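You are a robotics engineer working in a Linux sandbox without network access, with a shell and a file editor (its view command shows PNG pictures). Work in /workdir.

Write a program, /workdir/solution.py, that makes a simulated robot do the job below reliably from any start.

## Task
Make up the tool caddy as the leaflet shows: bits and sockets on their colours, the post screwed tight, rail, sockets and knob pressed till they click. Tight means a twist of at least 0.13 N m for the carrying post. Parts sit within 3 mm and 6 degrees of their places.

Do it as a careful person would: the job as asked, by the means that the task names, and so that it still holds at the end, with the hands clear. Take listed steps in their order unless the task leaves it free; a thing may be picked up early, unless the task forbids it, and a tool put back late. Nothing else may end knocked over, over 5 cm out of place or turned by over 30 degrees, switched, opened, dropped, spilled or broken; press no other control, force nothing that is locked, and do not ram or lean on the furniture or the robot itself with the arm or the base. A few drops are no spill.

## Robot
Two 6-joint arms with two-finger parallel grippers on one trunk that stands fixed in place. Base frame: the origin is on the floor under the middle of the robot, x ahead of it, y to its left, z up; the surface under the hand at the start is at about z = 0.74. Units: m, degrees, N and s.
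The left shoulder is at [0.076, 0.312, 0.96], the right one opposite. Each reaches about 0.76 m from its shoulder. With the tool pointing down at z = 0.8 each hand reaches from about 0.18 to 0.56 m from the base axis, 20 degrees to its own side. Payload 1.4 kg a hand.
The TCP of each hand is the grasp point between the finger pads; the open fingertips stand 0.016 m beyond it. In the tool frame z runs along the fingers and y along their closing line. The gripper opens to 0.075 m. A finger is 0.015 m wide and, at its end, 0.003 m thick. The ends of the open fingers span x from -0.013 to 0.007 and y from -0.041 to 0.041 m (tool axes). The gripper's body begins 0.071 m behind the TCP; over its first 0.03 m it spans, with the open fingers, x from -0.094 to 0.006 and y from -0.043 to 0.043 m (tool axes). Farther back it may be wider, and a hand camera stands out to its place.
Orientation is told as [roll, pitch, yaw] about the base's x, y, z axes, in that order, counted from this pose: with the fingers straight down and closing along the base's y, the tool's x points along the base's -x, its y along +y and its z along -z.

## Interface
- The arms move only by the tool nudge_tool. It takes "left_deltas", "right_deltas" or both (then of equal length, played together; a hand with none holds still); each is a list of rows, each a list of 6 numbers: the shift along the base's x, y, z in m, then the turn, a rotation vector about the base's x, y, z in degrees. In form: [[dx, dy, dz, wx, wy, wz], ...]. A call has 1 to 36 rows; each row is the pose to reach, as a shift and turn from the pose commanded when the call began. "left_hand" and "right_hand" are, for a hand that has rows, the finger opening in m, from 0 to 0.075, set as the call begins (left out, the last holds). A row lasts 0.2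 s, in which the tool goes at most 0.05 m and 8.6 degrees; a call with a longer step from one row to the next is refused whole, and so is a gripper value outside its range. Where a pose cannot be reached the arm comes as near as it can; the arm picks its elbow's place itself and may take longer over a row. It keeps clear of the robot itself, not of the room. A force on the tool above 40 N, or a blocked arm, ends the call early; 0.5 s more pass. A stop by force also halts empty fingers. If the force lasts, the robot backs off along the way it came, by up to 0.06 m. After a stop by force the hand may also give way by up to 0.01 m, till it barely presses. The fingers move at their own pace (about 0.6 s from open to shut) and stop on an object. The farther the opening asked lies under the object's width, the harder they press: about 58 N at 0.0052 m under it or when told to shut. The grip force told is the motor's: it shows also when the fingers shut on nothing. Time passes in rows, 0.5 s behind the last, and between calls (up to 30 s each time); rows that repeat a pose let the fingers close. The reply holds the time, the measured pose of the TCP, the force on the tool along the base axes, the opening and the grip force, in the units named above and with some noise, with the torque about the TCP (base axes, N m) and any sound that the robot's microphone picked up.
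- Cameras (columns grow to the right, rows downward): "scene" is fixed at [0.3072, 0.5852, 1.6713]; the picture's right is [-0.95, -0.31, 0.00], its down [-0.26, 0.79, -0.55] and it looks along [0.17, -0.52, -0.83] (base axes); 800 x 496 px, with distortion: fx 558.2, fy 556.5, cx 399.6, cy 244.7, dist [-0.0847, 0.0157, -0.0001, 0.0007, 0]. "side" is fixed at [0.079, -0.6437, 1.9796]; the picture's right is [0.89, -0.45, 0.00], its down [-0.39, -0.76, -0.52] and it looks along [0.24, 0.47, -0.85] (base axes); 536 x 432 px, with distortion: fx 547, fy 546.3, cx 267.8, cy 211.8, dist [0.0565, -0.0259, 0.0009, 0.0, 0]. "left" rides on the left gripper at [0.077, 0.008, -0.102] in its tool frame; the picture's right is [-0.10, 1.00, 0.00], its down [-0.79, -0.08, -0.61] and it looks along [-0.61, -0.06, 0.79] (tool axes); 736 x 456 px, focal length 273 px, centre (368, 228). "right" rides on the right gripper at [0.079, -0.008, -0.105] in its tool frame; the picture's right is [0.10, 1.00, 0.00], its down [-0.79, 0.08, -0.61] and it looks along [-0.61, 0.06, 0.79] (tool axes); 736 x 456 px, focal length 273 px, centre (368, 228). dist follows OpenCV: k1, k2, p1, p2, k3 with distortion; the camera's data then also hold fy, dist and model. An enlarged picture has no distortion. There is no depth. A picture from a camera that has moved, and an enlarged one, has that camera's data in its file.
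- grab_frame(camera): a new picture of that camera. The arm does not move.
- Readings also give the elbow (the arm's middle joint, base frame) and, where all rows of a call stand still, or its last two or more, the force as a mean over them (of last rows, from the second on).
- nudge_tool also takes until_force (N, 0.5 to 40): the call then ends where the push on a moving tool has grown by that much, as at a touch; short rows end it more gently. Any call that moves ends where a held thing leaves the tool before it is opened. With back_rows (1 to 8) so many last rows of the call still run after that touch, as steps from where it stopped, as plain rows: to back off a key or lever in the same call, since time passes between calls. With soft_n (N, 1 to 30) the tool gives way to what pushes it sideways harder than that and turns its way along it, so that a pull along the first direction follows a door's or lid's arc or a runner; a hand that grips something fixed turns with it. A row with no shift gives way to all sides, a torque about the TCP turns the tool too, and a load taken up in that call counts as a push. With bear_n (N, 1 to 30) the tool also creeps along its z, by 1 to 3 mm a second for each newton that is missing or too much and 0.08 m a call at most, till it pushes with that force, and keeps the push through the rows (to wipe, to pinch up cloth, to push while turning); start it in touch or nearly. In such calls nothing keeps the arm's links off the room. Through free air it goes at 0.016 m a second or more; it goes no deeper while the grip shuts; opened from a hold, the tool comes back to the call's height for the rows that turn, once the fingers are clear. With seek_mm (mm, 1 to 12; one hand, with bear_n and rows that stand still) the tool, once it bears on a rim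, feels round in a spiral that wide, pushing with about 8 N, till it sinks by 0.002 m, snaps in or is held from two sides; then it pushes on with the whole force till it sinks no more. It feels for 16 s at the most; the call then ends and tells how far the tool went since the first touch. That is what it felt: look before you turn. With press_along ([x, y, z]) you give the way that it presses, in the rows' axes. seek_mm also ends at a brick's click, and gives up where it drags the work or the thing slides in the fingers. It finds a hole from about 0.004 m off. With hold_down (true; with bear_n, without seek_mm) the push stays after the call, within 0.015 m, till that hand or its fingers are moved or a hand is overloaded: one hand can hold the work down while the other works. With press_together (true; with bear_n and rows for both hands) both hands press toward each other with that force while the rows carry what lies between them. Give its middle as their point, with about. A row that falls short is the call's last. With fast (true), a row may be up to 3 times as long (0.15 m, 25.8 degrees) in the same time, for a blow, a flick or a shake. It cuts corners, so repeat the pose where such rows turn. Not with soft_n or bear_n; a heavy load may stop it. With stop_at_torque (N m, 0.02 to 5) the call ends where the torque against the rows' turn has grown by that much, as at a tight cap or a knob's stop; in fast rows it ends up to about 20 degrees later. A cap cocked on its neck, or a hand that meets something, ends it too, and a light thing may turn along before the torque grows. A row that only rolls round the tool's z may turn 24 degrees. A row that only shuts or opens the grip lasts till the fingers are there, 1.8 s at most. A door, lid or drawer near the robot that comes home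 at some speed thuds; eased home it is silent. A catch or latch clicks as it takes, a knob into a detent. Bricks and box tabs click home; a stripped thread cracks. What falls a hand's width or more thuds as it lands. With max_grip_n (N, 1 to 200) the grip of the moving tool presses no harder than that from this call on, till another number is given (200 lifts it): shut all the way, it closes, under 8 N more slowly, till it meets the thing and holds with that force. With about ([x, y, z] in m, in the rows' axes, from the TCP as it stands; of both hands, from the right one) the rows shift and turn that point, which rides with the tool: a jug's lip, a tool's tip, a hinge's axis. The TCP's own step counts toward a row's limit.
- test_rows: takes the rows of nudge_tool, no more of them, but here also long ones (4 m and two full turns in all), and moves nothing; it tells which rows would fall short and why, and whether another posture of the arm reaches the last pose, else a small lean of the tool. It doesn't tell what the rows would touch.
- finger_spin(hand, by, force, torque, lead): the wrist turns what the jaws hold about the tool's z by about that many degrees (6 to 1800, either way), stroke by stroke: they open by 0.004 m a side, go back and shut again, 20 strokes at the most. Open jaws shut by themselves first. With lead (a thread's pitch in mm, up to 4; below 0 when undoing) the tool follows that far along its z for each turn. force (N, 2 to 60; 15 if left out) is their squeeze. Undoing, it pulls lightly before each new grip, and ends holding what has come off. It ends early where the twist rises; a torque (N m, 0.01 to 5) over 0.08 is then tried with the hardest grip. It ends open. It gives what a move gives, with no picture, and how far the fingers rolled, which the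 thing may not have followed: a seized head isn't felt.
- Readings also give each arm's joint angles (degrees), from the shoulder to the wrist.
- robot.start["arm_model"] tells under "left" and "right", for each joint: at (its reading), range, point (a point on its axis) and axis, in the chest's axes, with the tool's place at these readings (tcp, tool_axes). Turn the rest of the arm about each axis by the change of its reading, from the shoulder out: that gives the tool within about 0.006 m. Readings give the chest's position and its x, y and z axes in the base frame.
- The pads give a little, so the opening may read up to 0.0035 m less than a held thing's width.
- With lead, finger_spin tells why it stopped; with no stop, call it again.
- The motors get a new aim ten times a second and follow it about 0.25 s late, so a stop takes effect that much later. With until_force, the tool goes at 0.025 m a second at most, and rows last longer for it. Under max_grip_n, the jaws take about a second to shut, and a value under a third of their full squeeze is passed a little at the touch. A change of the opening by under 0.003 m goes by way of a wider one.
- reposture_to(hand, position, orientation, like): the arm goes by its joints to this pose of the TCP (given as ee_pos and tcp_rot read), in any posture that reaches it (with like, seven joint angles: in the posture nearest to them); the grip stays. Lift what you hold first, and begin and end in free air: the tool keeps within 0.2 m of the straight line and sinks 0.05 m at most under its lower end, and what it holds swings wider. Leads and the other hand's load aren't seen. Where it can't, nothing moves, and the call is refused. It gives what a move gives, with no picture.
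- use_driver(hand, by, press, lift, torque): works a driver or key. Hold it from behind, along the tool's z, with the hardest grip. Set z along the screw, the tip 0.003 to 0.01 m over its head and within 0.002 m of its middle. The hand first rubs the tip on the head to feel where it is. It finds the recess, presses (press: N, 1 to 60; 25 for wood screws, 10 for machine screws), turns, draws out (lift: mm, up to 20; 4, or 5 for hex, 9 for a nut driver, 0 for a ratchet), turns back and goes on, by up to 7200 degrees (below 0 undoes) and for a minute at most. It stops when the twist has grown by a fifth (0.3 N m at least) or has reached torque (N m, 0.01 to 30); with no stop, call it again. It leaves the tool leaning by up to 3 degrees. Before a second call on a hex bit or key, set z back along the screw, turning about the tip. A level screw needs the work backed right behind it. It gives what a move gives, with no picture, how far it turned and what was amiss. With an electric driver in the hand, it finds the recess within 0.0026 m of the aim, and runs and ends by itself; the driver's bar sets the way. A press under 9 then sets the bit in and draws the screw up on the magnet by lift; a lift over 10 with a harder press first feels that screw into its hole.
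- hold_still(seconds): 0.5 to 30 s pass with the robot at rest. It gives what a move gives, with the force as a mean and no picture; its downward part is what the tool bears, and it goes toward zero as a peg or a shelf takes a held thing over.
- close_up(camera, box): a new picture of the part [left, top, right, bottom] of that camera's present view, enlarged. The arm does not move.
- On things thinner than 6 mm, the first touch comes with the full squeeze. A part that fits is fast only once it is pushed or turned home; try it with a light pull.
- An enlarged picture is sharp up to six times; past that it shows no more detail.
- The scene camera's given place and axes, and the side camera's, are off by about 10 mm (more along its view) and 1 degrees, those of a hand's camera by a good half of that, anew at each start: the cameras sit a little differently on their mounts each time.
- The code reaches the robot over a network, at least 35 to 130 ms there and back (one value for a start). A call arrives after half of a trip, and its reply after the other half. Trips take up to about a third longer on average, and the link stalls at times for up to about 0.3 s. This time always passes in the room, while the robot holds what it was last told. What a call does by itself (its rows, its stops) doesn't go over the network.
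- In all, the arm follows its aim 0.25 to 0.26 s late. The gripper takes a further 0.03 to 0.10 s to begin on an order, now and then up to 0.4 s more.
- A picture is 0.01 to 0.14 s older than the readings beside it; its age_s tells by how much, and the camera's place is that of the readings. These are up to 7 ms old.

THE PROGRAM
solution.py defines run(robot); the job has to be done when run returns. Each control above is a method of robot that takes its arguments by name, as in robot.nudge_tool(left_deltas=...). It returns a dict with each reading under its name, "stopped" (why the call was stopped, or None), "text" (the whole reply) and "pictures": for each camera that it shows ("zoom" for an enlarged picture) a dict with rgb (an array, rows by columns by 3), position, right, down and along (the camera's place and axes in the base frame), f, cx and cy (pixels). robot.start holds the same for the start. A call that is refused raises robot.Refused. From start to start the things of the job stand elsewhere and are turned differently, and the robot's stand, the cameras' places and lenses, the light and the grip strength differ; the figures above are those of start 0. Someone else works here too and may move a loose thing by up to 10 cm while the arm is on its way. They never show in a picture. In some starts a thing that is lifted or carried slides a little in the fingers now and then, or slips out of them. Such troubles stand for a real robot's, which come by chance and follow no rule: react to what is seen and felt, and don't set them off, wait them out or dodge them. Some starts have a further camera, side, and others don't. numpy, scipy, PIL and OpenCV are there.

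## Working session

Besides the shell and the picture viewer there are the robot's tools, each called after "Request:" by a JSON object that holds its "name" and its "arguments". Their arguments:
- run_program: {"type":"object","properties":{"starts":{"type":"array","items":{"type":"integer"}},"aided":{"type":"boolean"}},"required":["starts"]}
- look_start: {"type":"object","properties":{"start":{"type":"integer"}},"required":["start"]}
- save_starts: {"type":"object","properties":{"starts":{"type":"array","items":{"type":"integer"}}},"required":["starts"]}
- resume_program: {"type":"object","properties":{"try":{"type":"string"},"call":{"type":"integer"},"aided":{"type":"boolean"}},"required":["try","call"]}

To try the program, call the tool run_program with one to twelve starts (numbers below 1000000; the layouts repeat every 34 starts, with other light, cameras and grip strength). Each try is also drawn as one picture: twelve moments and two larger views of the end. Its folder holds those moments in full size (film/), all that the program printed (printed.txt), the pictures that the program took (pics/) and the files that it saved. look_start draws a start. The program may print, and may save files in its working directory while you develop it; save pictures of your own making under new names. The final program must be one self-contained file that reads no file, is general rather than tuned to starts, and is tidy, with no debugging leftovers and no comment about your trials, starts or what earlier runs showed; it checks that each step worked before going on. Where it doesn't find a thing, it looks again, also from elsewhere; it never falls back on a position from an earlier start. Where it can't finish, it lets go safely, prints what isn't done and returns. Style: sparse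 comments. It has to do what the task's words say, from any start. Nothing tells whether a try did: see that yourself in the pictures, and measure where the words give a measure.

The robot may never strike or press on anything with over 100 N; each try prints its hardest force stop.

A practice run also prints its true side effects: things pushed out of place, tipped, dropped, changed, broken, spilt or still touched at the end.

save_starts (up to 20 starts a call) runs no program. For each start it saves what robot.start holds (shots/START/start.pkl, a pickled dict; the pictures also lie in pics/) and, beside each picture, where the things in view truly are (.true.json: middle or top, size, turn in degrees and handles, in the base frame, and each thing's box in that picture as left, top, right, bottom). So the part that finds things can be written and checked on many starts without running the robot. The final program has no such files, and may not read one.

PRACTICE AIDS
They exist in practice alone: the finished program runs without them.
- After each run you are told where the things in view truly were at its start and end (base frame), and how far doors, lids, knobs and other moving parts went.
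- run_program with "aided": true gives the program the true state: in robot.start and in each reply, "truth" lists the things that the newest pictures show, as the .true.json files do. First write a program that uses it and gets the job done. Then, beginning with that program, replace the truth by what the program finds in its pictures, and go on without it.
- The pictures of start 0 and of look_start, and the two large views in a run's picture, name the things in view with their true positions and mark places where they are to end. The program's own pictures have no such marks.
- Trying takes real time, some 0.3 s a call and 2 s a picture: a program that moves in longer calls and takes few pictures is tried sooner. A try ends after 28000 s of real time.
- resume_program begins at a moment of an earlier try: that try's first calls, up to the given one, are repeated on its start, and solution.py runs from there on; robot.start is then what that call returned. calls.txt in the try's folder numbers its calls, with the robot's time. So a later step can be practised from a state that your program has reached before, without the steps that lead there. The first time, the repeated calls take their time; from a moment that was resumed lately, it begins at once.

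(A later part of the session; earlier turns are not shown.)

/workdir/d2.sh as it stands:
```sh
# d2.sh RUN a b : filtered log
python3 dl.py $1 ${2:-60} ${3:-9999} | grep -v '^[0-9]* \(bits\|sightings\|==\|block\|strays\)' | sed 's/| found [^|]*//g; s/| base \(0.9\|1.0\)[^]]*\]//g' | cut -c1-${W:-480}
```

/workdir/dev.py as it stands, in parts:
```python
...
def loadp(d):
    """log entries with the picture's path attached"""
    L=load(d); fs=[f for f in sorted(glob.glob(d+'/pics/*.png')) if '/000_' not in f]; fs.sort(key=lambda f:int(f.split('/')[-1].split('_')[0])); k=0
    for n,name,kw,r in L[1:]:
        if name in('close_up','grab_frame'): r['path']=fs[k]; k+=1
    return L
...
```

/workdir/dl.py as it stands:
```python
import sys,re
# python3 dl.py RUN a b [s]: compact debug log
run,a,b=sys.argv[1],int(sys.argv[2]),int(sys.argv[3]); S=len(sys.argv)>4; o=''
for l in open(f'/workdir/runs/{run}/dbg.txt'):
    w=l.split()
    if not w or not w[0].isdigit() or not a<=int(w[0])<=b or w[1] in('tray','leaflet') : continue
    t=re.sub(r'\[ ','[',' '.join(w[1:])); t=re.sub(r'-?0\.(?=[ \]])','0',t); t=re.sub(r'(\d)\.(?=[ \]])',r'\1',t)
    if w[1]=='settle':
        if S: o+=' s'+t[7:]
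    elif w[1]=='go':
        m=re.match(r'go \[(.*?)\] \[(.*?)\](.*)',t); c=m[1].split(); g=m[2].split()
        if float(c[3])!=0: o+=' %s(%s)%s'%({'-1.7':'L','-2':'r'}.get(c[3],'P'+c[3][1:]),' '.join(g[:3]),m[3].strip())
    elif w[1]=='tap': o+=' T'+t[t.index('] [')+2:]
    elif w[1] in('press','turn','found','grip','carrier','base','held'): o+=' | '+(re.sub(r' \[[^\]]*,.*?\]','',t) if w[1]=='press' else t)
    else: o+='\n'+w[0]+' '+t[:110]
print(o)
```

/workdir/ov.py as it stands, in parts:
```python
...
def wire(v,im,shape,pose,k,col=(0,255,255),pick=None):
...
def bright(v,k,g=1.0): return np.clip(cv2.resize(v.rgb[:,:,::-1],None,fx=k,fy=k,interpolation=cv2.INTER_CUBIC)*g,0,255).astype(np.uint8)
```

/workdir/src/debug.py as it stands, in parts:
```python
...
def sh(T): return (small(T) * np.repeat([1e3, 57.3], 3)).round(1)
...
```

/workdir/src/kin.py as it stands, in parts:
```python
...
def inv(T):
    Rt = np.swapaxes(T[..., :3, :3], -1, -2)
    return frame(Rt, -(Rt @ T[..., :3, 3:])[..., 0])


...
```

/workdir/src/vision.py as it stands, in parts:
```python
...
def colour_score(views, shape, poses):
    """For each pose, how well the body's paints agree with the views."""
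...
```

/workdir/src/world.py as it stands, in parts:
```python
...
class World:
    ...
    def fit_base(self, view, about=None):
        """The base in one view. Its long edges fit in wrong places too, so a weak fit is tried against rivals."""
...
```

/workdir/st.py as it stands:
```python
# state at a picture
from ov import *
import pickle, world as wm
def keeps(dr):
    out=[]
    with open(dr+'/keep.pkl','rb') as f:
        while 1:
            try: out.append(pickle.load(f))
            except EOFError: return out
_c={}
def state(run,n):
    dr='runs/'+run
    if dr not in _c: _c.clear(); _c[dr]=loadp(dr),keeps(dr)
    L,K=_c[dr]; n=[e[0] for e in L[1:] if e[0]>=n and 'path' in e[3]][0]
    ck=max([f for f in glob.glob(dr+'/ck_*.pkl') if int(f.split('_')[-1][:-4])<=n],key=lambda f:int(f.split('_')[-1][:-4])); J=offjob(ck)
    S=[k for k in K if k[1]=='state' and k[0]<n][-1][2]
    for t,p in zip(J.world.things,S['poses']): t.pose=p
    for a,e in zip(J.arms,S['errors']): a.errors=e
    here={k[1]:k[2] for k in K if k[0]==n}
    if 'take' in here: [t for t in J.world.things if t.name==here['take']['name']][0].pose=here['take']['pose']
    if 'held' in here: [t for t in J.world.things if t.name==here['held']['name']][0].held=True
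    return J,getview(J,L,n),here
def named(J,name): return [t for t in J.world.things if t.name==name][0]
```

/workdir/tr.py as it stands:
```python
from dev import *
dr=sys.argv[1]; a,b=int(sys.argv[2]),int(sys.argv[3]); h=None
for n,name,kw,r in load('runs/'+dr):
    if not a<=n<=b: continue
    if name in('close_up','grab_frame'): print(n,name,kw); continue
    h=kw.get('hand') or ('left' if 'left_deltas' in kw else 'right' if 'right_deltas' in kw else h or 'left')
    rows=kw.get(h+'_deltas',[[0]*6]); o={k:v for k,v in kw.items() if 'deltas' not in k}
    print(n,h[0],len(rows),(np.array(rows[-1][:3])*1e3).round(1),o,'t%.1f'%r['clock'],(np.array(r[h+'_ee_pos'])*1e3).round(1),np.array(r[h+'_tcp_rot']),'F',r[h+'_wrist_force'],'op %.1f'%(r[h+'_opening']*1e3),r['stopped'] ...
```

View /workdir/o.png

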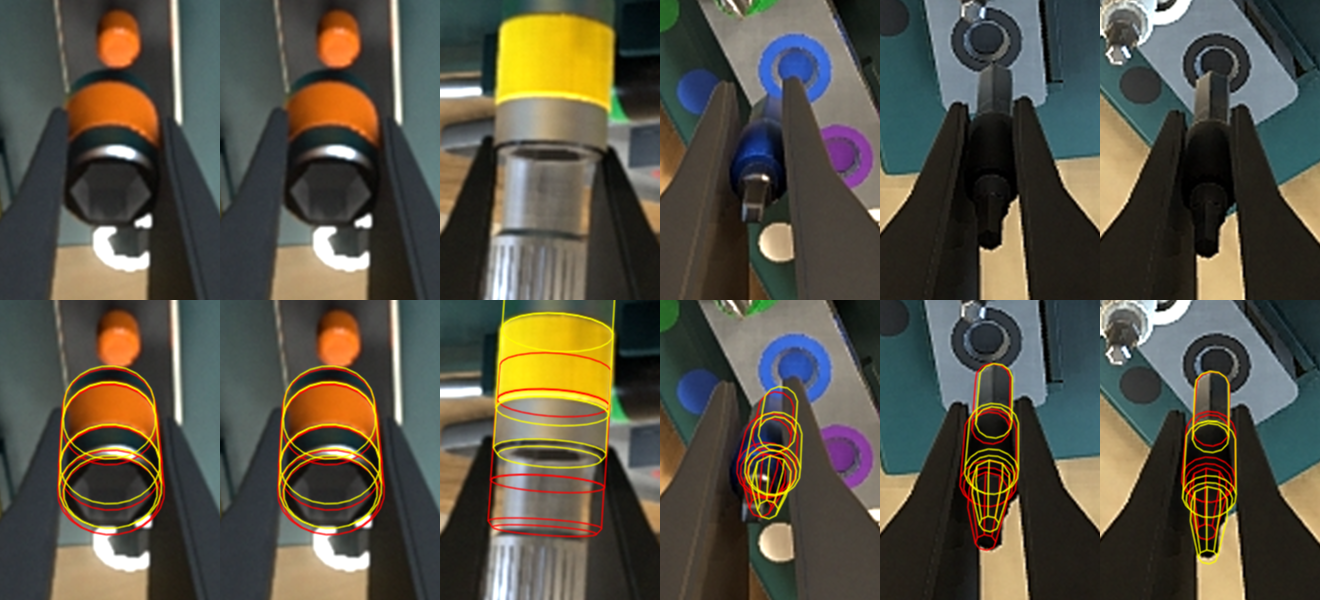

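```bash
cd /workdir; cat src/calib.py | sed -n 1,70p; python3 tr.py 032_start119 399 409 | cut -c1-230; cat > t20.py <<'E'
from st import *
for dr in sys.argv[1:]:
    K=keeps(dr); o={'left':[],'right':[]}; fresh=0
    for n,tag,kw in K:
        if tag=='take': fresh=1
        if tag=='held' and fresh:
            fresh=0; y=(inv(kw['hold'])@kw['prior'])[:3,:3]; s=inv(kw['hold'])@np.r_[kw['prior'][:3,3],1]; o[kw['hand']].append(s[1]*1e3)
    print(dr[-3:],*['%s %s'%(h[0],' '.join('%.0f'%(10*y) for y in v)) for h,v in o.items()],sep=' | ')
E
python3 t20.py runs/032*
```

```text
import numpy as np
from kin import *
from vision import *

DOUBT = np.r_[np.radians([1, 1, 1, 2.5, 2.5, 2.5]), 0.005, 0.005, 0.012, np.radians([0.5, 0.5, 0.5]),
              np.radians([0.01, 0.03, 0.03, 0.3, 0.6, 0.01]), 0.002, 0.002, 0.003, np.radians([0.2, 0.2, 0.2])]
DOTS = np.array([0, -0.087, DECK * MM])


def calibrate(arms, sightings, base):
    """Fit the arms' errors and the base's place to (view, fit of the base) pairs; gives the base's pose."""
    arms, pivot = list(arms), frame(None, DOTS)
    doubt, mean = np.r_[np.tile(DOUBT, len(arms)), 0.1, 0.1, 1], np.r_[np.tile(SAG, len(arms)), 0, 0, 0]
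    x = np.r_[np.concatenate([arm.errors for arm in arms]), 0, 0, 0]
    for _ in range(8):
        weight, pull = np.diag(doubt ** -2.0), (mean - x) / doubt ** 2
        for i, arm in enumerate(arms):
            own = [(view, seen) for view, seen in sightings if view.arm is arm]
            if not own:
                continue
            q, seen_at = np.array([view.q for view, _ in own]), np.array([seen.pose for _, seen in own]) @ pivot

            def miss(y):
                return small(inv(seen_at) @ inv(arm.camera(q, y[:24])) @ base @ flat(y[24], y[25], 0, y[26]) @ pivot)

            index = np.r_[24 * i + np.arange(24), len(x) - 3 + np.arange(3)]
            r = miss(x[index])
            J = np.stack([miss(x[index] + step) - r for step in np.eye(27) * 1e-6], -1) / 1e-6
            scatter = np.linalg.inv(np.array([seen.weight for _, seen in own]) / 6 + np.eye(6))
            trust = np.linalg.inv(scatter + J[..., :6] @ np.swapaxes(J[..., :6], 1, 2) * np.radians(0.06) ** 2)
            surprise = np.einsum('ni,nij,nj->n', r, trust, r)
            trust /= 1 + surprise[:, None, None] / max(12, np.median(surprise))
            weight[np.ix_(index, index)] += np.einsum('nia,nij,njb->ab', J, trust, J)
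            pull[index] -= np.einsum('nia,nij,nj->a', J, trust, r)
        x += np.linalg.solve(weight, pull)
    for i, arm in enumerate(arms):
        arm.errors = x[24 * i:24 * i + 24]
    return base @ flat(x[-3], x[-2], 0, x[-1])


def guess_base(view, base, heights=(-0.02, -0.007, 0.007, 0.02)):
    """The base's pose as this one view has it, and how well its colours agree."""
    turns = rot(2, np.radians(np.arange(0, 360, 3)))
    poses = [frame(turns, view.ground(uv, TABLE + DOTS[2] + dz)) @ frame(None, -DOTS - (BIT_X[NAMES[key]] * MM, 0, 0))
             for key in base.keys for uv in view.spots(key)[:4] for dz in heights]
    if not poses:
        return 0, None
    poses = np.concatenate(poses)
    merit = colour_score([view], base.shape, poses)
    return merit.max(), poses[merit.argmax()]


def sight_base(view, base, pose, spread):
    found = fit([view], base.shape, pose, spread, pivot=DOTS)
    found.pose = inv(view.pose) @ found.pose
    return [(view, found)] if found.support > 0.7 and found.count > 120 else []


def postures_showing(arm, points, farthest):
    """Postures high over the table from which the hand's camera shows the points well."""
    rng, n = np.random.default_rng(0), 30000
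    poses = frame(aim(rng.uniform(-3.1, 3.1, n), rng.uniform(-0.4, 0.7, n), rng.uniform(-0.4, 0.4, n)),
                  np.c_[points.mean(0)[:2] + rng.uniform(-1, 1, (n, 2)) * (0.25, farthest - 0.13), rng.uniform(0.91, 0.97, n)])
    q, room = solve(arm.hand, poses)
    x, inward = poses[:, 0, 3], -poses[:, 1, 3] * np.sign(ARM_Y[arm.hand])
    q = q[(room > 0.12) & (x > 0.22) & (x < 0.6) & (inward < 0.15) & (inward > -0.5)]
    cameras = arm.camera(q)
    marks = put(inv(cameras), points)
    u, v = np.moveaxis(marks[..., :2] / marks[..., 2:], -1, 0)
    reach = np.linalg.norm(marks, axis=2).mean(1)
399 close_up {'camera': 'right', 'box': [108, 0, 628, 322]}
400 r 2 [ 4.6 -5.2 -4.4] {} t692.9 [380.6  33.5 818.4] [ -0.1  -0.4 147.9] F [-1.3, -2.0, 0.2] op 16.7 
401 r 1 [0.2 1.1 1.3] {} t693.7 [381.3  35.  820.5] [ -0.2  -0.9 147.9] F [1.2, 3.1, -0.2] op 16.7 
402 r 5 [ -2.8  -2.5 -17.3] {} t695.3 [381.   34.2 808.5] [ -0.4  -1.1 148. ] F [-0.2, -0.5, 0.7] op 16.7 
403 r 3 [-1.5 -1.1 -6.7] {} t696.4 [381.   34.8 806.1] [ -0.8  -1.  148. ] F [0.8, 1.6, 4.0] op 16.7  heard: snap
404 r 3 [-3.3 -1.9 -8.2] {} t697.6 [380.9  34.6 805.5] [ -0.8  -1.2 148. ] F [0.8, 0.9, 5.9] op 16.7 
405 r 3 [ 6.9  7.1 18.7] {} t698.8 [381.3  34.1 806. ] [ -0.5  -1.2 148. ] F [-2.7, -2.4, -1.0] op 16.7 
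406 r 1 [0. 0. 0.] {'right_hand': 0.026000000000000002} t699.7 [380.7  35.2 806.1] [ -0.7  -1.1 148.1] F [-1.0, -0.1, 0.6] op 26.6 
407 r 4 [ 0.  -0.6 50.2] {} t701.1 [379.2  33.1 851.1] [  0.   -1.2 148.2] F [-0.8, -2.3, -0.8] op 26.6 
408 close_up {'camera': 'right', 'box': [108, 0, 628, 322]}
409 r 4 [-0.1 -1.2 85.2] {} t705.9 [382.4  33.9 941.3] [ -0.7  -1.1 148.2] F [0.0, -1.4, -0.4] op 26.6 
110 | l 3 0 3 3 4 3 | r 4 1 4 5 5 5 4 4 4 4 4 4 4 4
111 | l 2 -1 -1 -1 -1 -0 | r -3 -4 -3 -3 -4 -4 -5 -3 -3 -3 -5 -4 -4 -3 -3 -2 -4 -3
112 | l 1 5 5 4 0 1 2 0 2 2 0 -0 -0 4 2 | r 11 16 11 11 10 10 13 11
113 | l -5 3 4 4 3 3 4 4 4 5 4 | r 2 1 -2 1 1 0 1 1 -1 -0 1 1 0 0 1 5 -0 3
114 | l 5 8 6 5 6 5 9 7 5 4 6 4 5 4 5 3 4 -4 1 7 | r 4 4 4 3 3 3 3 4 4 3 3
115 | l -17 -8 -10 -11 -8 -11 -13 3 -12 -14 -14 | r -1 -3 -1 -2 -1 0 -0 -1 -1 -1 1 -1 -1 -2
116 | l 1 | r 13 11 13
117 | l 2 4 -2 3 1 | r 1 1 1 1 1 0 -0 -1 -1 3 0 1 -0 1 1 1 2 2 3 2 2 3 -3
118 | l -1 | r 3 2 4
119 | l 4 4 3 3 1 2 3 2 3 3 1 | r 2 2 5 3 2 2 -0 1 3 2
120 | l 1 4 1 2 2 1 1 3 -0 1 1 -1 2 1 1 1 | r 6 6 6 8 7 7 5 6 6 6
121 | l 12 10 9 9 10 10 9 9 10 9 10 | r 2 4 -2 4 4 3 2 3 4 1 3
```

```bash
cd /workdir; cat > t21.py <<'E'
from st import *
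dr='runs/032_start119'; L=loadp(dr); R={e[0]:e[3] for e in L}
last=None
for n in range(355,440):
    r=R[n]
    if 'right_ee_pos' in r: last=r['right_ee_pos']
    if 'path' in r: print(n,last,[(t['name'][:3],t['centre'],t['tilt']) for t in r['truth'] if t['name'] in('orange ringed socket','red ringed socket','socket rail')])
    if 'heard' in r['text']: print(n,[l for l in r['text'].split('\n') if 'heard' in l],last)
E
python3 t21.py; grep -h "CLICK" runs/032*/dbg.txt | awk '{print}' | sed 's/.*\] \[\(.*\)\] CLICK/\1/' | awk '{printf "%s ", $3}' | fold -w 200; echo; grep -h "seated .* socket" runs/032*/dbg.txt | sed 's/.*\[//' | awk '{printf "%s ", $3}'
```

```text
370 [0.343, 0.0551, 0.8201] [('soc', [0.429, 0.017, 0.766], 0), ('red', [0.343, 0.054, 0.807], 1), ('ora', [0.485, -0.423, 0.754], 0)]
378 ['heard: snap'] [0.3445, 0.0477, 0.792]
379 ['heard: pop'] [0.3451, 0.0481, 0.7933]
382 [0.3423, 0.0473, 0.8393] [('soc', [0.429, 0.017, 0.765], 0), ('red', [0.345, 0.048, 0.781], 0), ('ora', [0.485, -0.423, 0.754], 0)]
386 [0.4855, -0.422, 0.8263] [('soc', [0.429, 0.017, 0.765], 0), ('red', [0.345, 0.048, 0.781], 0), ('ora', [0.485, -0.423, 0.754], 0)]
399 [0.3762, 0.04, 0.8245] [('soc', [0.429, 0.017, 0.765], 0), ('red', [0.345, 0.048, 0.781], 0), ('ora', [0.374, 0.04, 0.803], 0)]
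403 ['heard: snap'] [0.381, 0.0348, 0.8061]
408 [0.3792, 0.0331, 0.8511] [('soc', [0.429, 0.017, 0.766], 0), ('red', [0.344, 0.047, 0.781], 1), ('ora', [0.379, 0.035, 0.785], 1)]
412 [0.6671, -0.0654, 0.8259] [('soc', [0.429, 0.017, 0.766], 0), ('red', [0.344, 0.047, 0.781], 1), ('ora', [0.379, 0.035, 0.785], 1)]
423 [0.4087, 0.0293, 0.8217] [('soc', [0.429, 0.017, 0.766], 0), ('red', [0.344, 0.047, 0.781], 1), ('ora', [0.379, 0.035, 0.785], 1)]
427 [0.4115, 0.0303, 0.8351] [('soc', [0.429, 0.017, 0.766], 0), ('red', [0.344, 0.047, 0.781], 1), ('ora', [0.379, 0.035, 0.785], 1)]
434 ['heard: snap'] [0.4097, 0.0254, 0.8067]
438 [0.4086, 0.0231, 0.8535] [('soc', [0.429, 0.017, 0.766], 0), ('red', [0.344, 0.047, 0.781], 1), ('ora', [0.379, 0.035, 0.785], 1)]
-0.7 -1.1 -1.5 -0.9 -0.2 -1.4 -0.7 -0.7 -1.4 -1.1 0.2 -1.3 -0.8 -1.6 -1.5 -1.2 -2.1 -0.9 -2.2 -0.8 -0.2 -0.4 -1.5 -0.4 -2.1 -1.8 -1.2 -0.4 -2.6 -1.7 -1.8 -0.9 -1.6 -0.3 -2.2 -2.2 -0.8 -1.9 -0.9 -0.4 -
1.7 -1.6 -1.8 -1.8 -0.6 -1.7 -0.5 -1.6 -0.8 0.3 -0.2 -0.5 0. -1.2 -0.7 -0.9 -0.6 -0. -1. 4.1 3.5 -1.2 -0.7 -2.2 -0.6 -1.6 0.7 -0.7 -0.9 -1.1 -1.5 -2.9 -1.9 -0.8 -2. -0.4 0.8 1.3 0.2 -0.9 1.7 -1.2 
1.4 2.8 2.6 1.4 0.1 1. 1.5 1.7 1.2 1.8 2.7 1.9 1.9 3. 0.7 2.2 2.1 3. 0.8 2.2 1.2 0.7 2.5 2.5 1.2 1.2 1. -1.3 0.7 1.9 3.4 2.7 4.6 1.3 -0.8 2.7 2.4 0.9 1.9 1.7 0.8 0.7 1.8 4.5 2. 1.3 1.4 1.5 1.8 3. 3.6 0.5 3.1 1.2 0.7 2.7 2.8 1.3 2. 2.1 
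```

```bash
cd /workdir; cat > snd.py <<'E'
from st import *
for dr in sys.argv[1:]:
    L=loadp(dr); K=[k for k in keeps(dr) if k[1]=='take']; o=''; last=None
    for n,name,kw,r in L[1:]:
        for l in r['text'].split('\n'):
            if l.startswith('heard'):
                t=[k[2]['name'] for k in K if k[0]<n][-1:] or ['-']; t=''.join(w[:3] if i==0 else w[0] for i,w in enumerate(t[0].split()))
                s=l[7:].strip()
                o+=(' '+t+':' if t!=last else ',')+('s' if s=='snap' else '%s@%d'%(s,n)); last=t
    print(dr[-3:],o)
E
python3 snd.py runs/032* runs/029* runs/028_start10[258] | cut -c1-330
```

```text
110  kno:s rai:s reds:s oras:s yels:s gres:s blus:s purs:s
111  kno:s rai:s reds:s oras:s yels:s gres:s blus:s purs:s
112  kno:s rai:s reds:s oras:s yels:s gres:s blus:s purs:s
113  kno:s rai:s reds:s oras:s yels:s gres:s blus:s purs:s
114  kno:s rai:s reds:s oras:s yels:s gres:thud@758,s blus:s purs:s
115  kno:s rai:s reds:s oras:s yels:s gres:s blus:s purs:s
116 
117  kno:s rai:s reds:s oras:s yels:s gres:s blus:s purs:s
118 
119  kno:s rai:s reds:s,pop@379 oras:s yels:s gres:s blus:s purs:s
120  kno:s rai:s reds:s oras:s yels:s gres:s blus:s purs:s
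121  kno:s rai:s reds:s oras:s yels:s gres:s blus:s purs:s
102  kno:s rai:s reds:s oras:s yels:s gres:s blus:s purs:s
105  kno:s rai:s reds:s oras:s yels:s gres:s blus:s purs:s
102  kno:s rai:s reds:s oras:s yels:s gres:s blus:s purs:s
105  kno:s rai:s reds:s oras:s
108  kno:s rai:s reds:s oras:s yels:s gres:s blus:s purs:s
```

```bash
cd /workdir; python3 tr.py 032_start119 374 381 | cut -c1-200; python3 - <<'E'
from st import *
# rise of the tool reading on relaxing after each snap
for dr in sorted(glob.glob('runs/032*')):
    L=loadp(dr); o=[]
    for i,(n,name,kw,r) in enumerate(L[1:-2],1):
        if 'heard: snap' in r['text']:
            h='left' if 'left_deltas' in kw else 'right'; r2=L[i+1][3]
            o.append('%.1f/%.0f/%.0f'%((r2[h+'_ee_pos'][2]-r[h+'_ee_pos'][2])*1e3,r[h+'_wrist_force'][2],r2[h+'_wrist_force'][2]))
    print(dr[-3:],*o)
E
```

```text
374 r 6 [ -3.5  -4.3 -17.5] {} t653.8 [344.4  48.6 801.1] [  1.1 -47.4  97.1] F [-1.0, 0.1, 0.3] op 15.4 
375 r 10 [-0.7 -0.9 -2.3] {} t656.4 [345.   48.4 799.8] [  1.4 -47.3  96.7] F [-1.2, 0.0, 1.1] op 15.4 
376 r 2 [ 1.8  0.1 -4.8] {} t657.3 [345.2  48.4 798.5] [  1.6 -47.4  96.6] F [-2.2, -0.6, 3.1] op 15.4 
377 r 3 [-3.9 -5.3 -9.5] {} t658.5 [344.5  48.4 797. ] [  2.1 -47.2  96.4] F [-1.3, -1.2, 4.1] op 15.4 
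378 r 5 [ -9.1 -12.  -15.6] {} t660.1 [344.5  47.7 792. ] [  2.1 -47.2  96.4] F [-1.2, 0.6, 5.7] op 15.4  heard: snap
379 r 4 [14.4 22.7 29.4] {} t661.4 [345.1  48.1 793.3] [  2.  -47.5  96.6] F [-1.8, -1.1, 0.5] op 15.4  heard: pop
380 r 1 [0. 0. 0.] {'right_hand': 0.025} t662.4 [345.   48.1 793.4] [  2.  -47.5  96.6] F [-1.4, 0.1, -0.6] op 24.6 
381 r 4 [ 0.1 -0.4 50.4] {} t663.8 [342.3  47.3 839.3] [  2.7 -47.2  96.3] F [1.0, -0.1, -1.5] op 24.6 
110 0.7/4/1 0.9/8/1 1.6/9/2 1.6/9/0 0.0/8/1 1.6/9/0 1.0/7/0 1.7/10/0
111 0.8/4/2 1.2/6/0 1.2/5/0 1.1/8/1 1.7/7/0 1.6/10/-1 1.6/8/1 1.7/6/2
112 0.9/4/-1 0.6/2/0 2.8/9/2 1.3/7/-2 2.0/10/1 1.4/9/2 1.7/8/1 1.2/8/2
113 1.7/6/3 0.7/8/-0 1.2/7/1 1.0/10/-0 3.3/9/1 1.4/9/0 1.3/8/1 1.1/7/0
114 0.6/1/-1 1.3/6/1 2.6/9/2 2.4/8/3 1.9/9/0 1.7/6/2 1.1/8/1 1.2/8/2
115 1.3/8/-1 0.9/5/-0 1.5/11/0 1.8/12/0 1.7/7/-1 1.9/8/0 0.4/5/1 1.6/8/1
116
117 0.5/3/-1 0.8/2/0 0.9/10/1 1.2/9/0 1.5/10/2 1.7/8/0 1.4/8/1 1.1/9/1
118
119 1.2/7/1 0.9/4/1 1.3/6/0 -0.6/4/6 2.1/8/1 1.3/6/0 2.1/10/1 1.7/8/0
120 0.5/9/-0 -1.3/3/3 1.6/7/-1 1.5/7/1 2.3/8/-0 2.4/8/0 1.8/6/-0 1.2/8/0
121 1.6/6/-2 0.3/-0/-0 1.3/9/0 1.3/8/-0 1.4/9/-2 0.9/10/0 1.2/11/0 1.7/8/-1
```

```bash
cd /workdir; cat > t22.py <<'E'
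from st import *
for dr in sorted(glob.glob('runs/032*')+glob.glob('runs/028*')):
    K=keeps(dr); o=''; fresh=0
    for n,tag,kw in K:
        if tag=='take': fresh=1
        if tag=='held' and fresh and kw['name']==sys.argv[1]:
            fresh=0; p=kw['prior']; s=sh(inv(p)@kw['hold']); o+=' | %d x%.0f z%.0f lean%.0f hd%.0f sw%.0f'%(n,p[0,3]*1e3,p[2,3]*1e3,np.degrees(np.arctan2(p[0,2],-p[2,2])),np.degrees(np.arctan2(p[0,1],p[1,1])),s[4])
    print(dr[-3:],o)
E
python3 t22.py rail; python3 t22.py holder; W=300 bash d2.sh 032_start120 640 920 | grep -v "^[0-9]* seated"
```

```text
102  | 360 x-0 z17 lean8 hd0 sw0 | 383 x-28 z19 lean8 hd-180 sw3
103  | 320 x1 z18 lean0 hd0 sw-0 | 340 x38 z16 lean-0 hd-0 sw-1
104 
105  | 267 x-18 z26 lean-0 hd90 sw0 | 285 x18 z29 lean-0 hd90 sw0
106 
108  | 303 x14 z18 lean8 hd0 sw0 | 319 x38 z21 lean0 hd0 sw0
110  | 328 x0 z20 lean8 hd0 sw-0 | 345 x38 z20 lean-8 hd-0 sw-0
111  | 335 x2 z22 lean0 hd0 sw-0 | 355 x38 z21 lean-8 hd0 sw-0
112  | 314 x-15 z20 lean8 hd0 sw-0 | 331 x38 z18 lean0 hd0 sw-0
113  | 395 x0 z20 lean16 hd0 sw-0 | 414 x38 z19 lean-8 hd0 sw0
114  | 328 x0 z18 lean8 hd-0 sw0 | 350 x38 z17 lean-0 hd0 sw-26 | 411 x37 z17 lean-0 hd0 sw-23 | 497 x37 z18 lean-0 hd-0 sw-35 | 560 x-19 z29 lean-12 hd45 sw-0
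115  | 470 x1 z19 lean16 hd-0 sw0 | 490 x38 z21 lean-8 hd-0 sw-1
116 
117  | 291 x-1 z18 lean8 hd0 sw-0 | 307 x38 z19 lean-8 hd-0 sw-36 | 368 x37 z21 lean-8 hd0 sw-40 | 451 x37 z21 lean-8 hd-0 sw-42 | 513 x39 z21 lean-8 hd-0 sw-47 | 573 x-18 z28 lean-11 hd45 sw-1
118 
119  | 341 x17 z27 lean-18 hd45 sw-0
120  | 497 x-15 z20 lean8 hd-0 sw-0 | 514 x-45 z20 lean0 hd-180 sw2
121  | 300 x1 z17 lean8 hd-0 sw0 | 319 x37 z20 lean-8 hd-0 sw0
102  | 629 x0 z21 lean8 hd0 sw-0
103 
104 
105 
106 
108  | 517 x-20 z25 lean16 hd-0 sw1
110  | 78 x1 z19 lean0 hd-180 sw1 | 583 x-20 z24 lean0 hd-180 sw-0
111  | 728 x-1 z30 lean30 hd-0 sw0
112  | 560 x0 z21 lean-0 hd0 sw0
113  | 645 x-0 z26 lean-16 hd-180 sw0 | 671 x-1 z26 lean0 hd-180 sw-0 | 1357 x-1 z19 lean16 hd-0 sw0
114  | 1249 x0 z20 lean0 hd0 sw0
115  | 794 x0 z23 lean-0 hd-180 sw-0 | 820 x1 z21 lean-1 hd-0 sw-0
116 
117  | 803 x-17 z31 lean40 hd-0 sw-3 | 822 x-20 z25 lean24 hd0 sw0
118 
119  | 562 x0 z19 lean8 hd0 sw0
120  | 886 x-0 z25 lean-1 hd-0 sw-0 | 905 x0 z23 lean0 hd-180 sw-0
121  | 557 x-0 z32 lean16 hd-0 sw0 | 650 x-41 z31 lean8 hd0 sw0
 | held 0.96 197 [1.3 0.1 0 0 -0.3 0 ] P1(4 1.6 1.8)
649 take green socket left -1.8 final tilt 16 [0.282 0.056 0.74 ]
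653 sight 0.58 [-1.9 -1.1 0.2 0 0 0 ] | grip 20.8 of 21.8 [-0.2 -0.2 -0.6 -0.4 0.2 0.1] | held 0.86 135 [-0.4 0.1 1 -0.1 0.5 0 ] | base 0.87 170 [-0.5 -1.5 0.8 -0.3 -0.1 -0.4] | carrier 0.66 94 [-0.5 0.2 0.2 0 0 0.4] L(-0.6 -0.2 5.4) P4(0 0 2.2) P8(1.1 -0.5 -2.9)CLICK 
669 take blue socket right -0.9 final tilt 0 [0.368 -0.368 0.742]
674 sight 0.75 [-0.1 -0.6 -0.4 0 0 0 ] | grip 23.2 of 24.0 [0.8 -0.3 2.1 0 0.2 -0.1] | held 0.90 178 [0.2 0.5 -0.7 -0.2 0.4 0 ] | base first 0.82  | carrier 0.80 100 [-0.1 -0.4 0.3 0 0 0.1] L(-0.1 0.1 8.2) r(-0.4 0.3 8.1) r(-1.1 -0.1 7.8) r(-1.3 -0.3 7.9) r(-1.6 1.1 8) r(-2 1.2 8.1) r(-1.8 1 7.8) r(
725 take purple socket right -0.5 final tilt 0 [0.333 -0.192 0.741]
729 sight 0.73 [-0.1 -0.6 0 0 0 0 ] | grip 25.1 of 26.0 [0.9 -0.2 0.8 0.1 0.2 0.1] | held 0.91 198 [-0.1 0.6 -0.5 -0.1 0.2 0 ]  | carrier 0.59 73 [0.5 -0.4 0.1 0 0 0 ] L(-0.4 0.9 6) P2.2(-0.2 1 5.1) P4(0.5 0.5 3.5) P8(0.9 0.5 -0.8)CLICK 
747 take holder left -5.2 staging tilt 12 [0.581 0.258 0.744]
751 sight 0.85 [-0.2 -0.1 0 0 0.1 -0.1] | grip 23.5 of 24.0 [0.7 1.5 -2.6 -0.4 0.2 0 ]
760 TROUBLE holder it slipped out of the fingers
761 stop stopped in row 1 (left hand): the held thing left the tool; the commanded pose is now the
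762 relax [0 0 -0.1 0 0 0 ] None
762 TROUBLE holder stopped in row 1 (left hand): the held thing left the tool; the commanded pose is now the measu | base first 0.81 | base first 0.83 | base first 0.80 | base first 0.83 | base first 0.81
798 find base 0.84 [2.1 -1 0.6 -0.2 -0.3 -0.2]
798 take holder left -5.3 staging tilt 12 [0.588 0.256 0.742]
802 sight 0.81 [0.1 -0.4 1 0 -0.2 -0.1] | grip 23.5 of 24.0 [0.7 0.7 -2.1 0 0.2 0 ]
811 TROUBLE holder it slipped out of the fingers
812 stop stopped in row 1 (left hand): the held thing left the tool; the commanded pose is now the
813 relax [-0.2 0 -0.2 0 0 -0.1] None
813 TROUBLE holder stopped in row 1 (left hand): the held thing left the tool; the commanded pose is now the measu
872 find base 0.94 [-1.9 0.4 0.3 -0.2 -0.2 0.2]
872 take holder left -5.1 staging tilt 12 [0.588 0.257 0.742]
876 sight 0.77 [0.5 -0.7 1.4 0 -0.3 -0.1] | grip 23.6 of 24.0 [0.5 0.4 -0.3 0.1 0.3 0.1] | held 0.96 185 [0.2 0.2 0.6 -0.2 0.2 -0.2] P1(0.9 0 1.8)
892 take holder right -0.4 final tilt 0 [0.28 0.019 0.74 ]
896 sight 0.79 [1.1 1 1.6 0 0.5 -0.2] | grip 23.8 of 24.0 [0.2 1 1.6 -0.1 -0.1 0 ] | held 0.91 262 [-0.4 -0.6 0.7 0 -0.2 0.1]  L(3.8 -3.2 8.3) P4(0.1 0.3 -0.1) 
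913 take red bit left -0.8 final tilt 0 [0.466 0.213 0.744]
918 sight 0.59 [-0.2 0.3 0.4 0 0 0 ]
```

```bash
cd /workdir; W=900 bash d2.sh 032_start121 545 665; echo; W=420 bash d2.sh 032_start114 735 1200 | grep -v "^[0-9]* \(seated\|relax\|stop\)" | head -24
```

```text
546 sight 0.73 [0.3 2.7 -0.6 0 -0.1 -0.7] | grip 23.3 of 24.0 [0 0.5 -0.7 -0.3 0 -0.2] | held 0.94 250 [1.5 1 -0.9 0 -0.4 -0.2] | base first 0.78 
557 TROUBLE holder the base has shifted | held 0.94 250 [0.1 0 -0.1 0 -0.1 0 ] | base 0.88 167 [-0.4 0.1 0.7 -0.1 -0.2 0 ] L(-2.8 6.8 8.2) L(-4.7 -5.4 8.2) P4(2.7 -1.1 3.4) L(-6.3 -0.4 8.6) L(-4.4 -0.8 8.1) L(4.7 -2.8 7.9) P4(-3.8 -1.4 3.4) L(3.8 -4.7 7.6) P4(-3.6 -1.6 3.4)
579 TROUBLE holder it does not go in | held 0.94 253 [-0.7 0 0.2 0 2.2 -0.1] | base 0.87 167 [1.3 -1.5 0.9 0 -0.2 -0.2] L(5.3 -2.9 10.4) P4(-8 -0.6 3.4) L(-4.7 4.8 9.9) P4(3.5 0.3 3.2) L(2.7 3.4 8.2) P4(-3.7 -0.4 3.4) L(4 -5.5 7.9) P4(-4.4 0.9 4) L(4.4 5.1 7.9) P4(-4.3 -1.5 3.8) L(-2.1 -3.4 9.6) P4(10.4 10.1 6.1)
604 TROUBLE holder it does not go in | held 0.94 253 [-0.7 0 0.3 0 2.5 0 ] | base 0.88 136 [-0.4 0.2 0.8 0 -0.2 0 ] L(5.3 -2.3 10.6) P4(-1 9.5 6.6) L(4.1 3.9 10.9) P4(-4.5 -1.9 3.4) L(2.6 -3.7 8.2) P4(-6.8 -0.5 3.7) L(-1.7 3.6 9.7) L(-3.1 -3.5 10.1) P4(7.9 9.4 6.9) L(-5.6 3.2 11.1) P4(2.4 0 3.6)
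628 TROUBLE holder it does not go in | held 0.96 253 [-1 0 0.2 0 3.1 0.1] P1(-2.4 -0.1 -1.7)
638 take holder left -2.1 final tilt 8 [0.478 0.32 0.74 ]
640 sight 0.84 [-0.6 1.5 -0.6 0 0.4 0.3] | grip 23.3 of 24.0 [0.5 0.2 -0.4 -0.1 0.2 -0.1] | held 0.90 247 [0.7 0.3 -0.4 0 -0.1 -0.8] | base first 0.69 
650 TROUBLE holder the base has shifted | held 0.91 246 [0.1 0 -0.1 0 0 0 ]  L(-2.3 3.5 7) P4(0.3 0.6 0.1) 
662 seated holder 0.74 [-1.1 0.3 2.1 -0.2 -0.2 0.1]
662 take red bit left -0.9 final tilt 0 [0.421 0.123 0.744]


748 find base 0.89 [0.1 -0.4 0.2 -0.2 -0.1 -0.1]
748 take green socket right -3.4 final tilt 24 [0.518 -0.275 0.743]
751 sight 0.64 [-0.8 1 0.1 0 0 0 ] | grip 20.9 of 21.8 [0.2 0 1.4 -0.3 0.1 -0.2]
758 TROUBLE green socket it slipped out of the fingers
760 TROUBLE green socket stopped in row 1 (right hand): the held thing left the tool; the commanded pose is now th
820 find base 0.95 [-0.8 0.7 -0.7 -0.1 -0.1 0.2]
820 take purple socket right -2.9 staging tilt 0 [0.462 -0.308 0.743]
823 sight 0.80 [-0.7 -0.5 0.3 0 0 0 ] | grip 24.9 of 26.0 [0.4 0.1 1.9 0.3 0 -0.1] | held 0.93 181 [-0.2 0.3 0.7 0 0.3 0 ] P1(-0.9 0 -0.3)
877 find base 0.90 [1.6 -0.6 0 -0.2 -0.2 -0.2]
877 take green socket right -14.7 staging tilt 0 [0.507 -0.339 0.754]
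880 sight 0.81 [0.2 0.9 -1.2 0.1 1.5 0 ] | grip 20.5 of 21.8 [-0.2 0.4 1 -0.1 -0.2 -0.2] | held 0.93 190 [0.4 0.4 0.2 0 -0.3 0 ]
933 find base 0.89 [-0.6 0 0 -0.2 -0.1 0 ]
933 take green socket right -8.2 staging tilt 38 [0.465 -0.386 0.75 ]
936 sight 0.79 [-0.8 2.2 -1.6 -0.5 0.2 0 ] | grip 21.0 of 21.8 [0.5 0.3 -0.5 -0.4 0.1 -0.2] | held 0.88 186 [1 0.4 1.6 0.1 0 0 ] P1(2.1 -1.1 0.3)
954 take green socket left -1.3 final tilt 0 [0.281 -0.038 0.74 ]
959 sight 0.85 [1 0.2 0.3 0 0 0 ] | grip 21.0 of 21.8 [0.4 0 0.4 0 0 -0.1] | held 0.89 161 [0.9 0.5 0.2 -0.1 -0.2 0 ]  | carrier 0.45 50 [-0.1 1.6 -0.1 0 0 0 ] L(-0.6 -0.7 8.7) r(-0.7 -0.6 8.6) r(-0.7 -0.2 8.7) r(-1.1 0 8.9) r(-1.1 0.2 9.3) r(-1.4 0.3 9.3) r(-1.7 0.1 8.9) r(-2.1 0.3 9) L(-1.5 0 8.6) r(-0.3 -0.1 8.4) r(-0.5 0.3 8.6) r(-1.4 0.9 9.1) r(0.2 0.9 9.4) r(-0.2 0.5 8.9) r(-0.6 0.7 8.7) r(1.1 1.1 9) L(-1.6 0.1
1008 TROUBLE green socket it does not go in | held 0.91 172 [-0.1 0 0.2 -0.1 -0.3 0 ]  | carrier 0.52 48 [-0.1 1.6 -0.1 0 0 0 ] L(0.2 0.1 9) r(-0.3 0.4 9) r(-0.3 0.7 9.4) r(-0.8 1.6 9.3) r(-1.1 1 8.8) r(-1.3 1.2 8.9) r(-1.6 1.9 9.4) r(-2 2.4 9.4) L(0.1 -0.3 9) r(-0.5 0 9.1) r(0.2 0.4 9.4) r(-0.3 0.5 9) r(0.3 0.3 9) r(0.6 0.9 8.9) r(1.3 1.7 9.3) r(1.8 1.5 9) L(-1.9 0.2 8.9) r(-1.8 0.9 9.3) r(-1.4 1.7 9.3) r(-1.7 1.8 9
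1051 TROUBLE green socket it does not go in | held first 0.00 | held 0.00 0 [0 0 0 0 0 0]  | carrier 0.61 56 [0.3 1.3 0.2 0 0 -0.4] L(-0.3 -0.2 8.7) r(-0.4 0.3 9) r(-0.8 0.4 9.1) r(-1.1 0.3 8.8) r(-1.3 0.2 8.6) r(-2.3 1.2 8.7) r(-2.6 1.4 8.9) r(-2.8 1.7 8.9) L(-0.9 -0.2 8.8) r(-1.7 0 8.8) r(-1.4 0.3 8.9) r(-0.9 0.4 9.1) r(-0.6 0.4 8.8) r(-0.1 0.6 8.7) r(-0.1 0.5 9) r(1.2 1.7 8.9) L(-0.9 -1.1 8.7) r(-1.1 -0.7 9.2) r(-
1094 TROUBLE green socket it does not go in | held 0.92 168 [0 0 0.2 -0.1 -0.4 0 ]  | carrier 0.51 48 [-1.6 1.6 -0.2 0 0 0 ] L(0 1.1 9.8) r(-0.5 1.7 9.5) r(-0.4 2.1 9.4) r(-0.6 2.3 9.4) r(-0.6 2.3 9.7) r(-0.9 2.6 9.9) r(-1.1 2.6 9.4) r(-1.6 2.2 9.2) L(-0.9 0.5 9.5) r(-1.9 0.5 9.2) r(-1 0.7 9.5) r(-1 0.7 9.4) r(-1 0.8 9.4) r(0.1 0.6 9.2) r(0.4 0.6 9.4) r(0.2 1.5 9.2) L(-1 -0.4 9) r(-1.3 -0.3 8.9) r(-1.5 0.3 9.3) r(-1.
1136 TROUBLE green socket it does not go in | held 0.94 189 [-0.1 0 0.3 0 -0.2 0 ] P1(-0.3 -0.2 0.5)
1146 take green socket left -1.5 final tilt 16 [0.281 -0.037 0.74 ]
1148 sight 0.59 [-0.5 2.2 0.2 0 0 0 ] | grip 20.6 of 21.8 [-0.2 -0.1 0.5 -0.3 0 0 ] | held 0.82 152 [-1.3 0.4 0.1 -0.1 0.5 0 ]  | carrier 0.56 79 [-0.4 -0.6 0 0 0 0.7] L(0.7 -0.6 6.3) P2.2(1.2 0.2 5.5) P4(0.7 -0.1 3.4) P8(1.1 -0.8 -1.9)CLICK 
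1171 take blue socket right -1.0 final tilt 8 [0.472 -0.225 0.744]
```

```bash
cd /workdir; grep -h "base first" -A1 runs/032*/dbg.txt | grep -v "^--" | grep -v "first" | grep " base" | awk '{gsub(/[\[\]]/,""); if ($2=="base") printf "%s(%s: %.0f,%.0f) ", $1,$3,$5,$6}' | fold -w 220; echo; cat > t23.py <<'E'
from st import *
ims=[]
for a in sys.argv[1:]:
    run,n=a.split(':'); run='032_start'+run if len(run)==3 else run
    J,v,h=state(run,int(n)); W=J.world; k=.85; im=bright(v,k,min(3,110/v.rgb.mean()))
    if 'held' in h: t=named(J,h['held']['name']); v.own.append((t.shape,v.tool@inv(h['held']['hold'])))
    wm.log=lambda *a:print(*a,end=' ')
    f=W.fit_base(v); print(run,n,'%.2f %d'%(f.support,f.count),sh(inv(W.base.pose)@f.pose),colour_score([v],W.base.shape,np.array([W.base.pose,f.pose])))
    wire(v,im,W.base.shape,W.base.pose,k,(0,0,255)); wire(v,im,W.base.shape,f.pose,k); ims.append(im)
cv2.imwrite('o.png',np.hstack(ims))
E
python3 t23.py 121:557 121:650; grep -B3 "base is not where\|base has shifted" runs/032_start11[39]/dbg.txt | cut -c14-140
```

```text
761(0.94: 2,-2) 785(0.92: -1,-1) 385(0.97: -0,3) 703(0.91: -1,1) 947(0.73: -22,-0) 490(0.85: -1,0) 497(0.88: -0,1) 943(0.93: -1,1) 584(0.67: 1,1) 624(0.90: 0,1) 665(0.78: 1,2) 674(0.88: 0,-1) 684(0.95: -3,1) 926(0.87: -0
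,-2) 557(0.92: -20,3) 650(0.94: 22,1) 
   base first 0.77 032_start121 557 0.90 163 [ 1.3  3.4  0.2 -0.2 -0.1 -0.1] [0.4449 0.4199]
   base first 0.67 032_start121 650 0.93 119 [22.   1.   0.1 -0.5 -0.5  0.1] [0.0982 0.523 ]
t113/dbg.txt- 947    held 0.67 132 [-0.4 -0.   0.4 -0.   0.3  0. ]
t113/dbg.txt- 947    base first 0.63
t113/dbg.txt- 947    base 0.73 105 [-22.   -0.3   0.9   0.   -0.   -0. ]
t113/dbg.txt: 947 TROUBLE black bit the base has shifted

t119/dbg.txt- 584    held 0.87 74 [ 1.3  0.2 -0.5 -0.1 -1.8 -0. ]
t119/dbg.txt- 584    base first 0.65
t119/dbg.txt- 584    base 0.67 127 [ 0.6  1.3 -0.2 -0.1  0.1  0.1]
t119/dbg.txt: 584 TROUBLE red bit the base is not where it was
```

View /workdir/o.png

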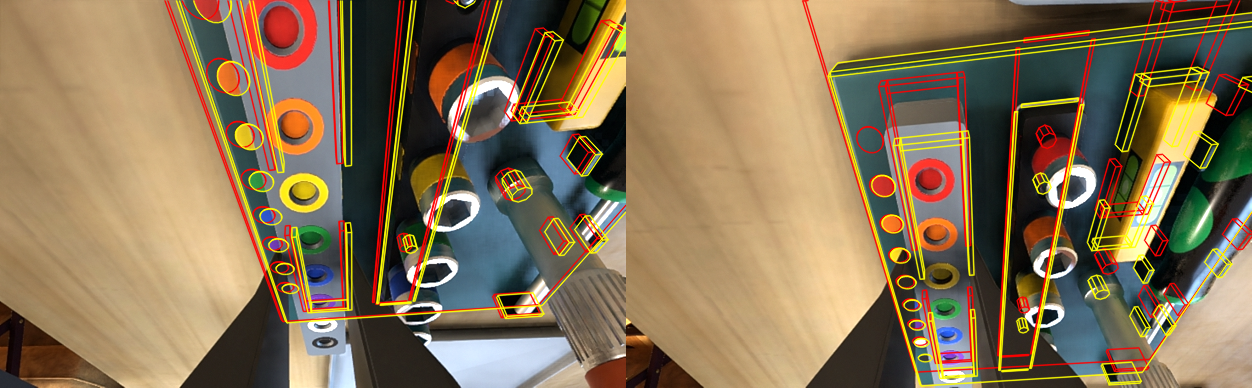

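```bash
cd /workdir; cat > t24.py <<'E'
from st import *
import collections
S=collections.defaultdict(list)
for dr in sys.argv[1:]:
    K=keeps(dr); cur=None; o=''
    for n,tag,kw in K+[(0,'take',{})]:
        if tag in('goal','take') and cur:
            g=cur[1]; lands=sum(abs(k['stroke'][8]+1.7)<1e-6 for k in g); name=cur[0].split()[-1]
            ok=g and (g[-1]['click'] or g[-1]['at'][2]<7.6 and g[-1]['stroke'][8]<0)
            S[name].append((lands,len(g),ok,g[-1]['at'] if g else np.zeros(3))); cur=None
            if name=='socket': o+=' %d/%d%s(%.0f,%.0f)'%(lands,len(g),'' if ok else 'X',*g[-1]['at'][:2]) if g else ' -'
        if tag=='goal': cur=(kw['name'],[])
        if tag=='go' and cur: cur[1].append(kw)
    print(dr[-3:],o)
for k,v in S.items():
    ok=[x for x in v if x[2]]; print(k,len(v),'fail',len(v)-len(ok),'landings',np.bincount([x[0] for x in ok]),'at',np.mean([x[3] for x in ok],0).round(1),np.std([x[3] for x in ok],0).round(1))
E
python3 t24.py runs/032*; grep -B2 "fingers did not\|it is not where\|it has shifted" runs/032_start1{11,12,15,17,20,21,13}/dbg.txt | grep -v "^--" | sed 's/runs.032_start//; s/.dbg.txt[-:]//' | grep -v "TROUBLE\|settle [0-2] \|settle 3 \[[- ]\?[01]\.[0-9]* *[- ]\?[01]\.[0-9]* *[- ]\?[01]" | cut -c1-120 | tr -s ' ' | paste - - | cut -c1-190
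```

```text
110  1/4(-1,-1) 1/5(-2,-0) 2/12(1,1) 1/4(-2,-0) 3/22(2,-0) 3/23(-1,0)
111  1/5(-1,1) 1/4(2,-0) 1/7(0,-1) 1/4(0,-0) 2/13(1,1) 4/34X(-5,0) 1/4(-1,-1)
112  1/4(-3,1) 3/22(-1,2) 3/22(-0,2) 2/12(0,2) 2/13(-1,-0) 1/6(-1,0)
113  2/12(1,-0) 1/5(-2,-0) 2/11(-1,0) 1/4(-1,-0) 1/4(-0,0) 1/4(0,0)
114  1/4(-2,1) 4/29X(-4,0) 1/6(0,-1) 2/14(0,1) 4/36X(0,-0) 4/36X(2,1) 4/36X(-1,2) 4/37(-0,-0) 1/4(1,-1) 1/4(-0,-1) 3/23(-0,1)
115  1/6(-0,1) 1/4(-1,-1) 4/35X(2,1) 1/5(0,-0) 1/8(1,0) 1/4(-1,-1) 1/8(-1,0)
116 
117  1/5(-1,-0) 1/4(-0,1) 1/6(0,-0) 1/4(0,1) 1/5(-0,1) 2/12(-2,0)
118 
119  1/5(-1,-2) 1/3(-0,0) 1/5(-3,-1) 4/29(-1,-1) 1/4(0,1) 2/12(-1,-1)
120  1/9(-1,-2) 3/21(1,1) 1/4(-1,1) 1/3(1,-0) 4/35(1,-0) 1/4(1,1)
121  2/12(-1,1) 3/26(-4,-0) 4/28X(-3,1) 1/4(-1,0) 1/5(-1,-0) 1/4(-2,-0) 1/5(1,-0)
level 12 fail 0 landings [ 0 11  1] at [ 0.   0.5 -0.4] [1.1 0.5 0.9]
driver 12 fail 0 landings [ 0 12] at [-0.3 -0.9  0.3] [0.8 0.8 0.5]
post 12 fail 0 landings [0 8 4] at [-0.1 -0.2  4.4] [0.9 0.8 0.3]
knob 11 fail 1 landings [0 8 1 1] at [ 0.5 -0.2 -1.5] [0.5 1.6 0.5]
rail 10 fail 0 landings [0 9 0 1] at [ 0.6 -0.4 -0.8] [1.2 0.6 0.6]
socket 68 fail 7 landings [ 0 41 10  7  3] at [-0.5  0.  -0.9] [1.2 0.8 1. ]
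holder 14 fail 2 landings [ 0 10  0  0  0  1  1] at [-0.1  0.3  0.2] [1.1 0.5 0.9]
bit 87 fail 8 landings [ 0 72  4  1  2] at [ 0.8 -0.  -0.1] [1.4 1.7 1.7]
111 362 take red socket right -2.7 final tilt 36 [ 0.646 -0.225 0.742]	111 366 sight 0.05 [ 3.1 0.7 0.2 -0. 0. 0. ]
111 864 take purple bit right -3.3 final tilt 24 [0.438 0.141 0.744]	111 869 sight 0.25 [ 0.5 2. 0. 0. -0. -0. ]
112 741 take black bit left -1.5 final tilt 8 [0.422 0.3 0.744]	112 745 sight 0.24 [-2.8 -1.8 -0. -0. -0. 0. ]
115 107 grip 0.2 of 16.0 [-3.5 -3.8 0.6 0.7 -0.4 -0.1]	115 187 take driver right -3.0 final tilt 35 [ 0.638 -0.6 0.739]
115 190 sight 0.30 [-1.9 -0.2 0.1 0. -0.2 -0.4]	115 254 still moving
115 256 sight 0.28 [-1.3 0.7 0.2 0. -0.5 0.3]	115 526 relax [ 0.2 0.1 -0.1 0. -0. 0. ] None
115 526 settle 6 [ -1.7 1.2 -27.9] lead [-0.1 0.1 -0.2]	1151067 take purple bit left -4.2 final tilt 47 [ 0.441 -0.02 0.756]
1151071 sight 0.13 [-11.1 1.7 -1.1 -0. 0. 0. ]	1151109 take purple bit right -1.7 final tilt 0 [ 0.444 -0.017 0.757]
1151112 sight 0.14 [-2.5 -3.1 0. 0. 0. 0. ]	1151150 take purple bit left -4.6 final tilt 47 [ 0.442 -0.018 0.754]
1151153 sight 0.23 [-7.4 2. -1. 0. -0. -0. ]	117 682 grip 0.1 of 24.0 [ 0.8 -0.1 1.9 0.1 0.1 0.2]
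117 926 grip 2.5 of 9.3 [ 0.2 -0.4 0. 0.1 -0. 0. ]	1171048 take white bit right -9.5 final tilt 44 [0.452 0.222 0.744]
1171052 sight 0.36 [-10.9 8.2 3.7 0. -0. 0. ]	1171077 take black bit right -9.2 final tilt 44 [0.406 0.15 0.744]
1171081 sight 0.46 [-12.2 5.4 1.6 0.1 -0.2 0. ]	120 63 take red socket left -2.9 staging tilt 0 [0.377 0.038 0.741]
120 65 sight 0.05 [ 0.4 0. 0. 0. 0. -0. ]	120 142 take level left -14.8 staging tilt 56 [0.776 0.285 0.739]
120 145 sight 0.39 [-10.6 -9.3 2.8 0.8 -2.8 2.1]	120 145 take level left -19.8 staging tilt 56 [0.79 0.287 0.742]
120 147 sight 0.71 [ 7.8 6.5 -4.4 -1. 2. -3.3]	120 158 settle 4 [-2.2 1.8 -4.7] lead [ -9.5 0.7 -17.6]
121 831 take black bit left -2.8 final tilt 30 [0.42 0.159 0.744]	121 835 sight 0.65 [ 7.4 5.2 -0.7 -0. 0.2 0. ]
113 106 still moving	113 108 sight 0.05 [-0.9 3. 0.1 -0. 0. -0. ]
113 345 take knob left -3.0 final tilt 13 [0.312 0.022 0.746]	113 351 sight 0.75 [ 3.5 -12.6 1.7 -37.1 -10. -0.8]
113 969 settle 4 [-0.3 -0.3 -0.1] lead [0.1 0.4 0.5]	113 970 grip 0.0 of 9.3 [-0.5 0. -0. 0.3 0. -0. ]
1131020 take black bit right -12.9 final tilt 60 [ 0.761 -0.152 0.741]	1131023 sight 0.32 [-0.6 1.3 -0.1 0. 0. 0. ]
1131053 take black bit right -11.1 final tilt 54 [ 0.752 -0.29 0.741]	1131056 sight 0.15 [ 0.2 4.3 0.1 0. -0. -0. ]
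1131215 take black bit right -1.0 final tilt 8 [ 0.376 -0.181 0.761]	1131219 sight 0.25 [-6. -1.3 0. -0. -0. -0. ]
1131374 take white bit right -1.3 final tilt 8 [ 0.375 -0.159 0.768]	1131379 sight 0.23 [-0.2 -1.8 -0.1 -0. -0. 0. ]
```

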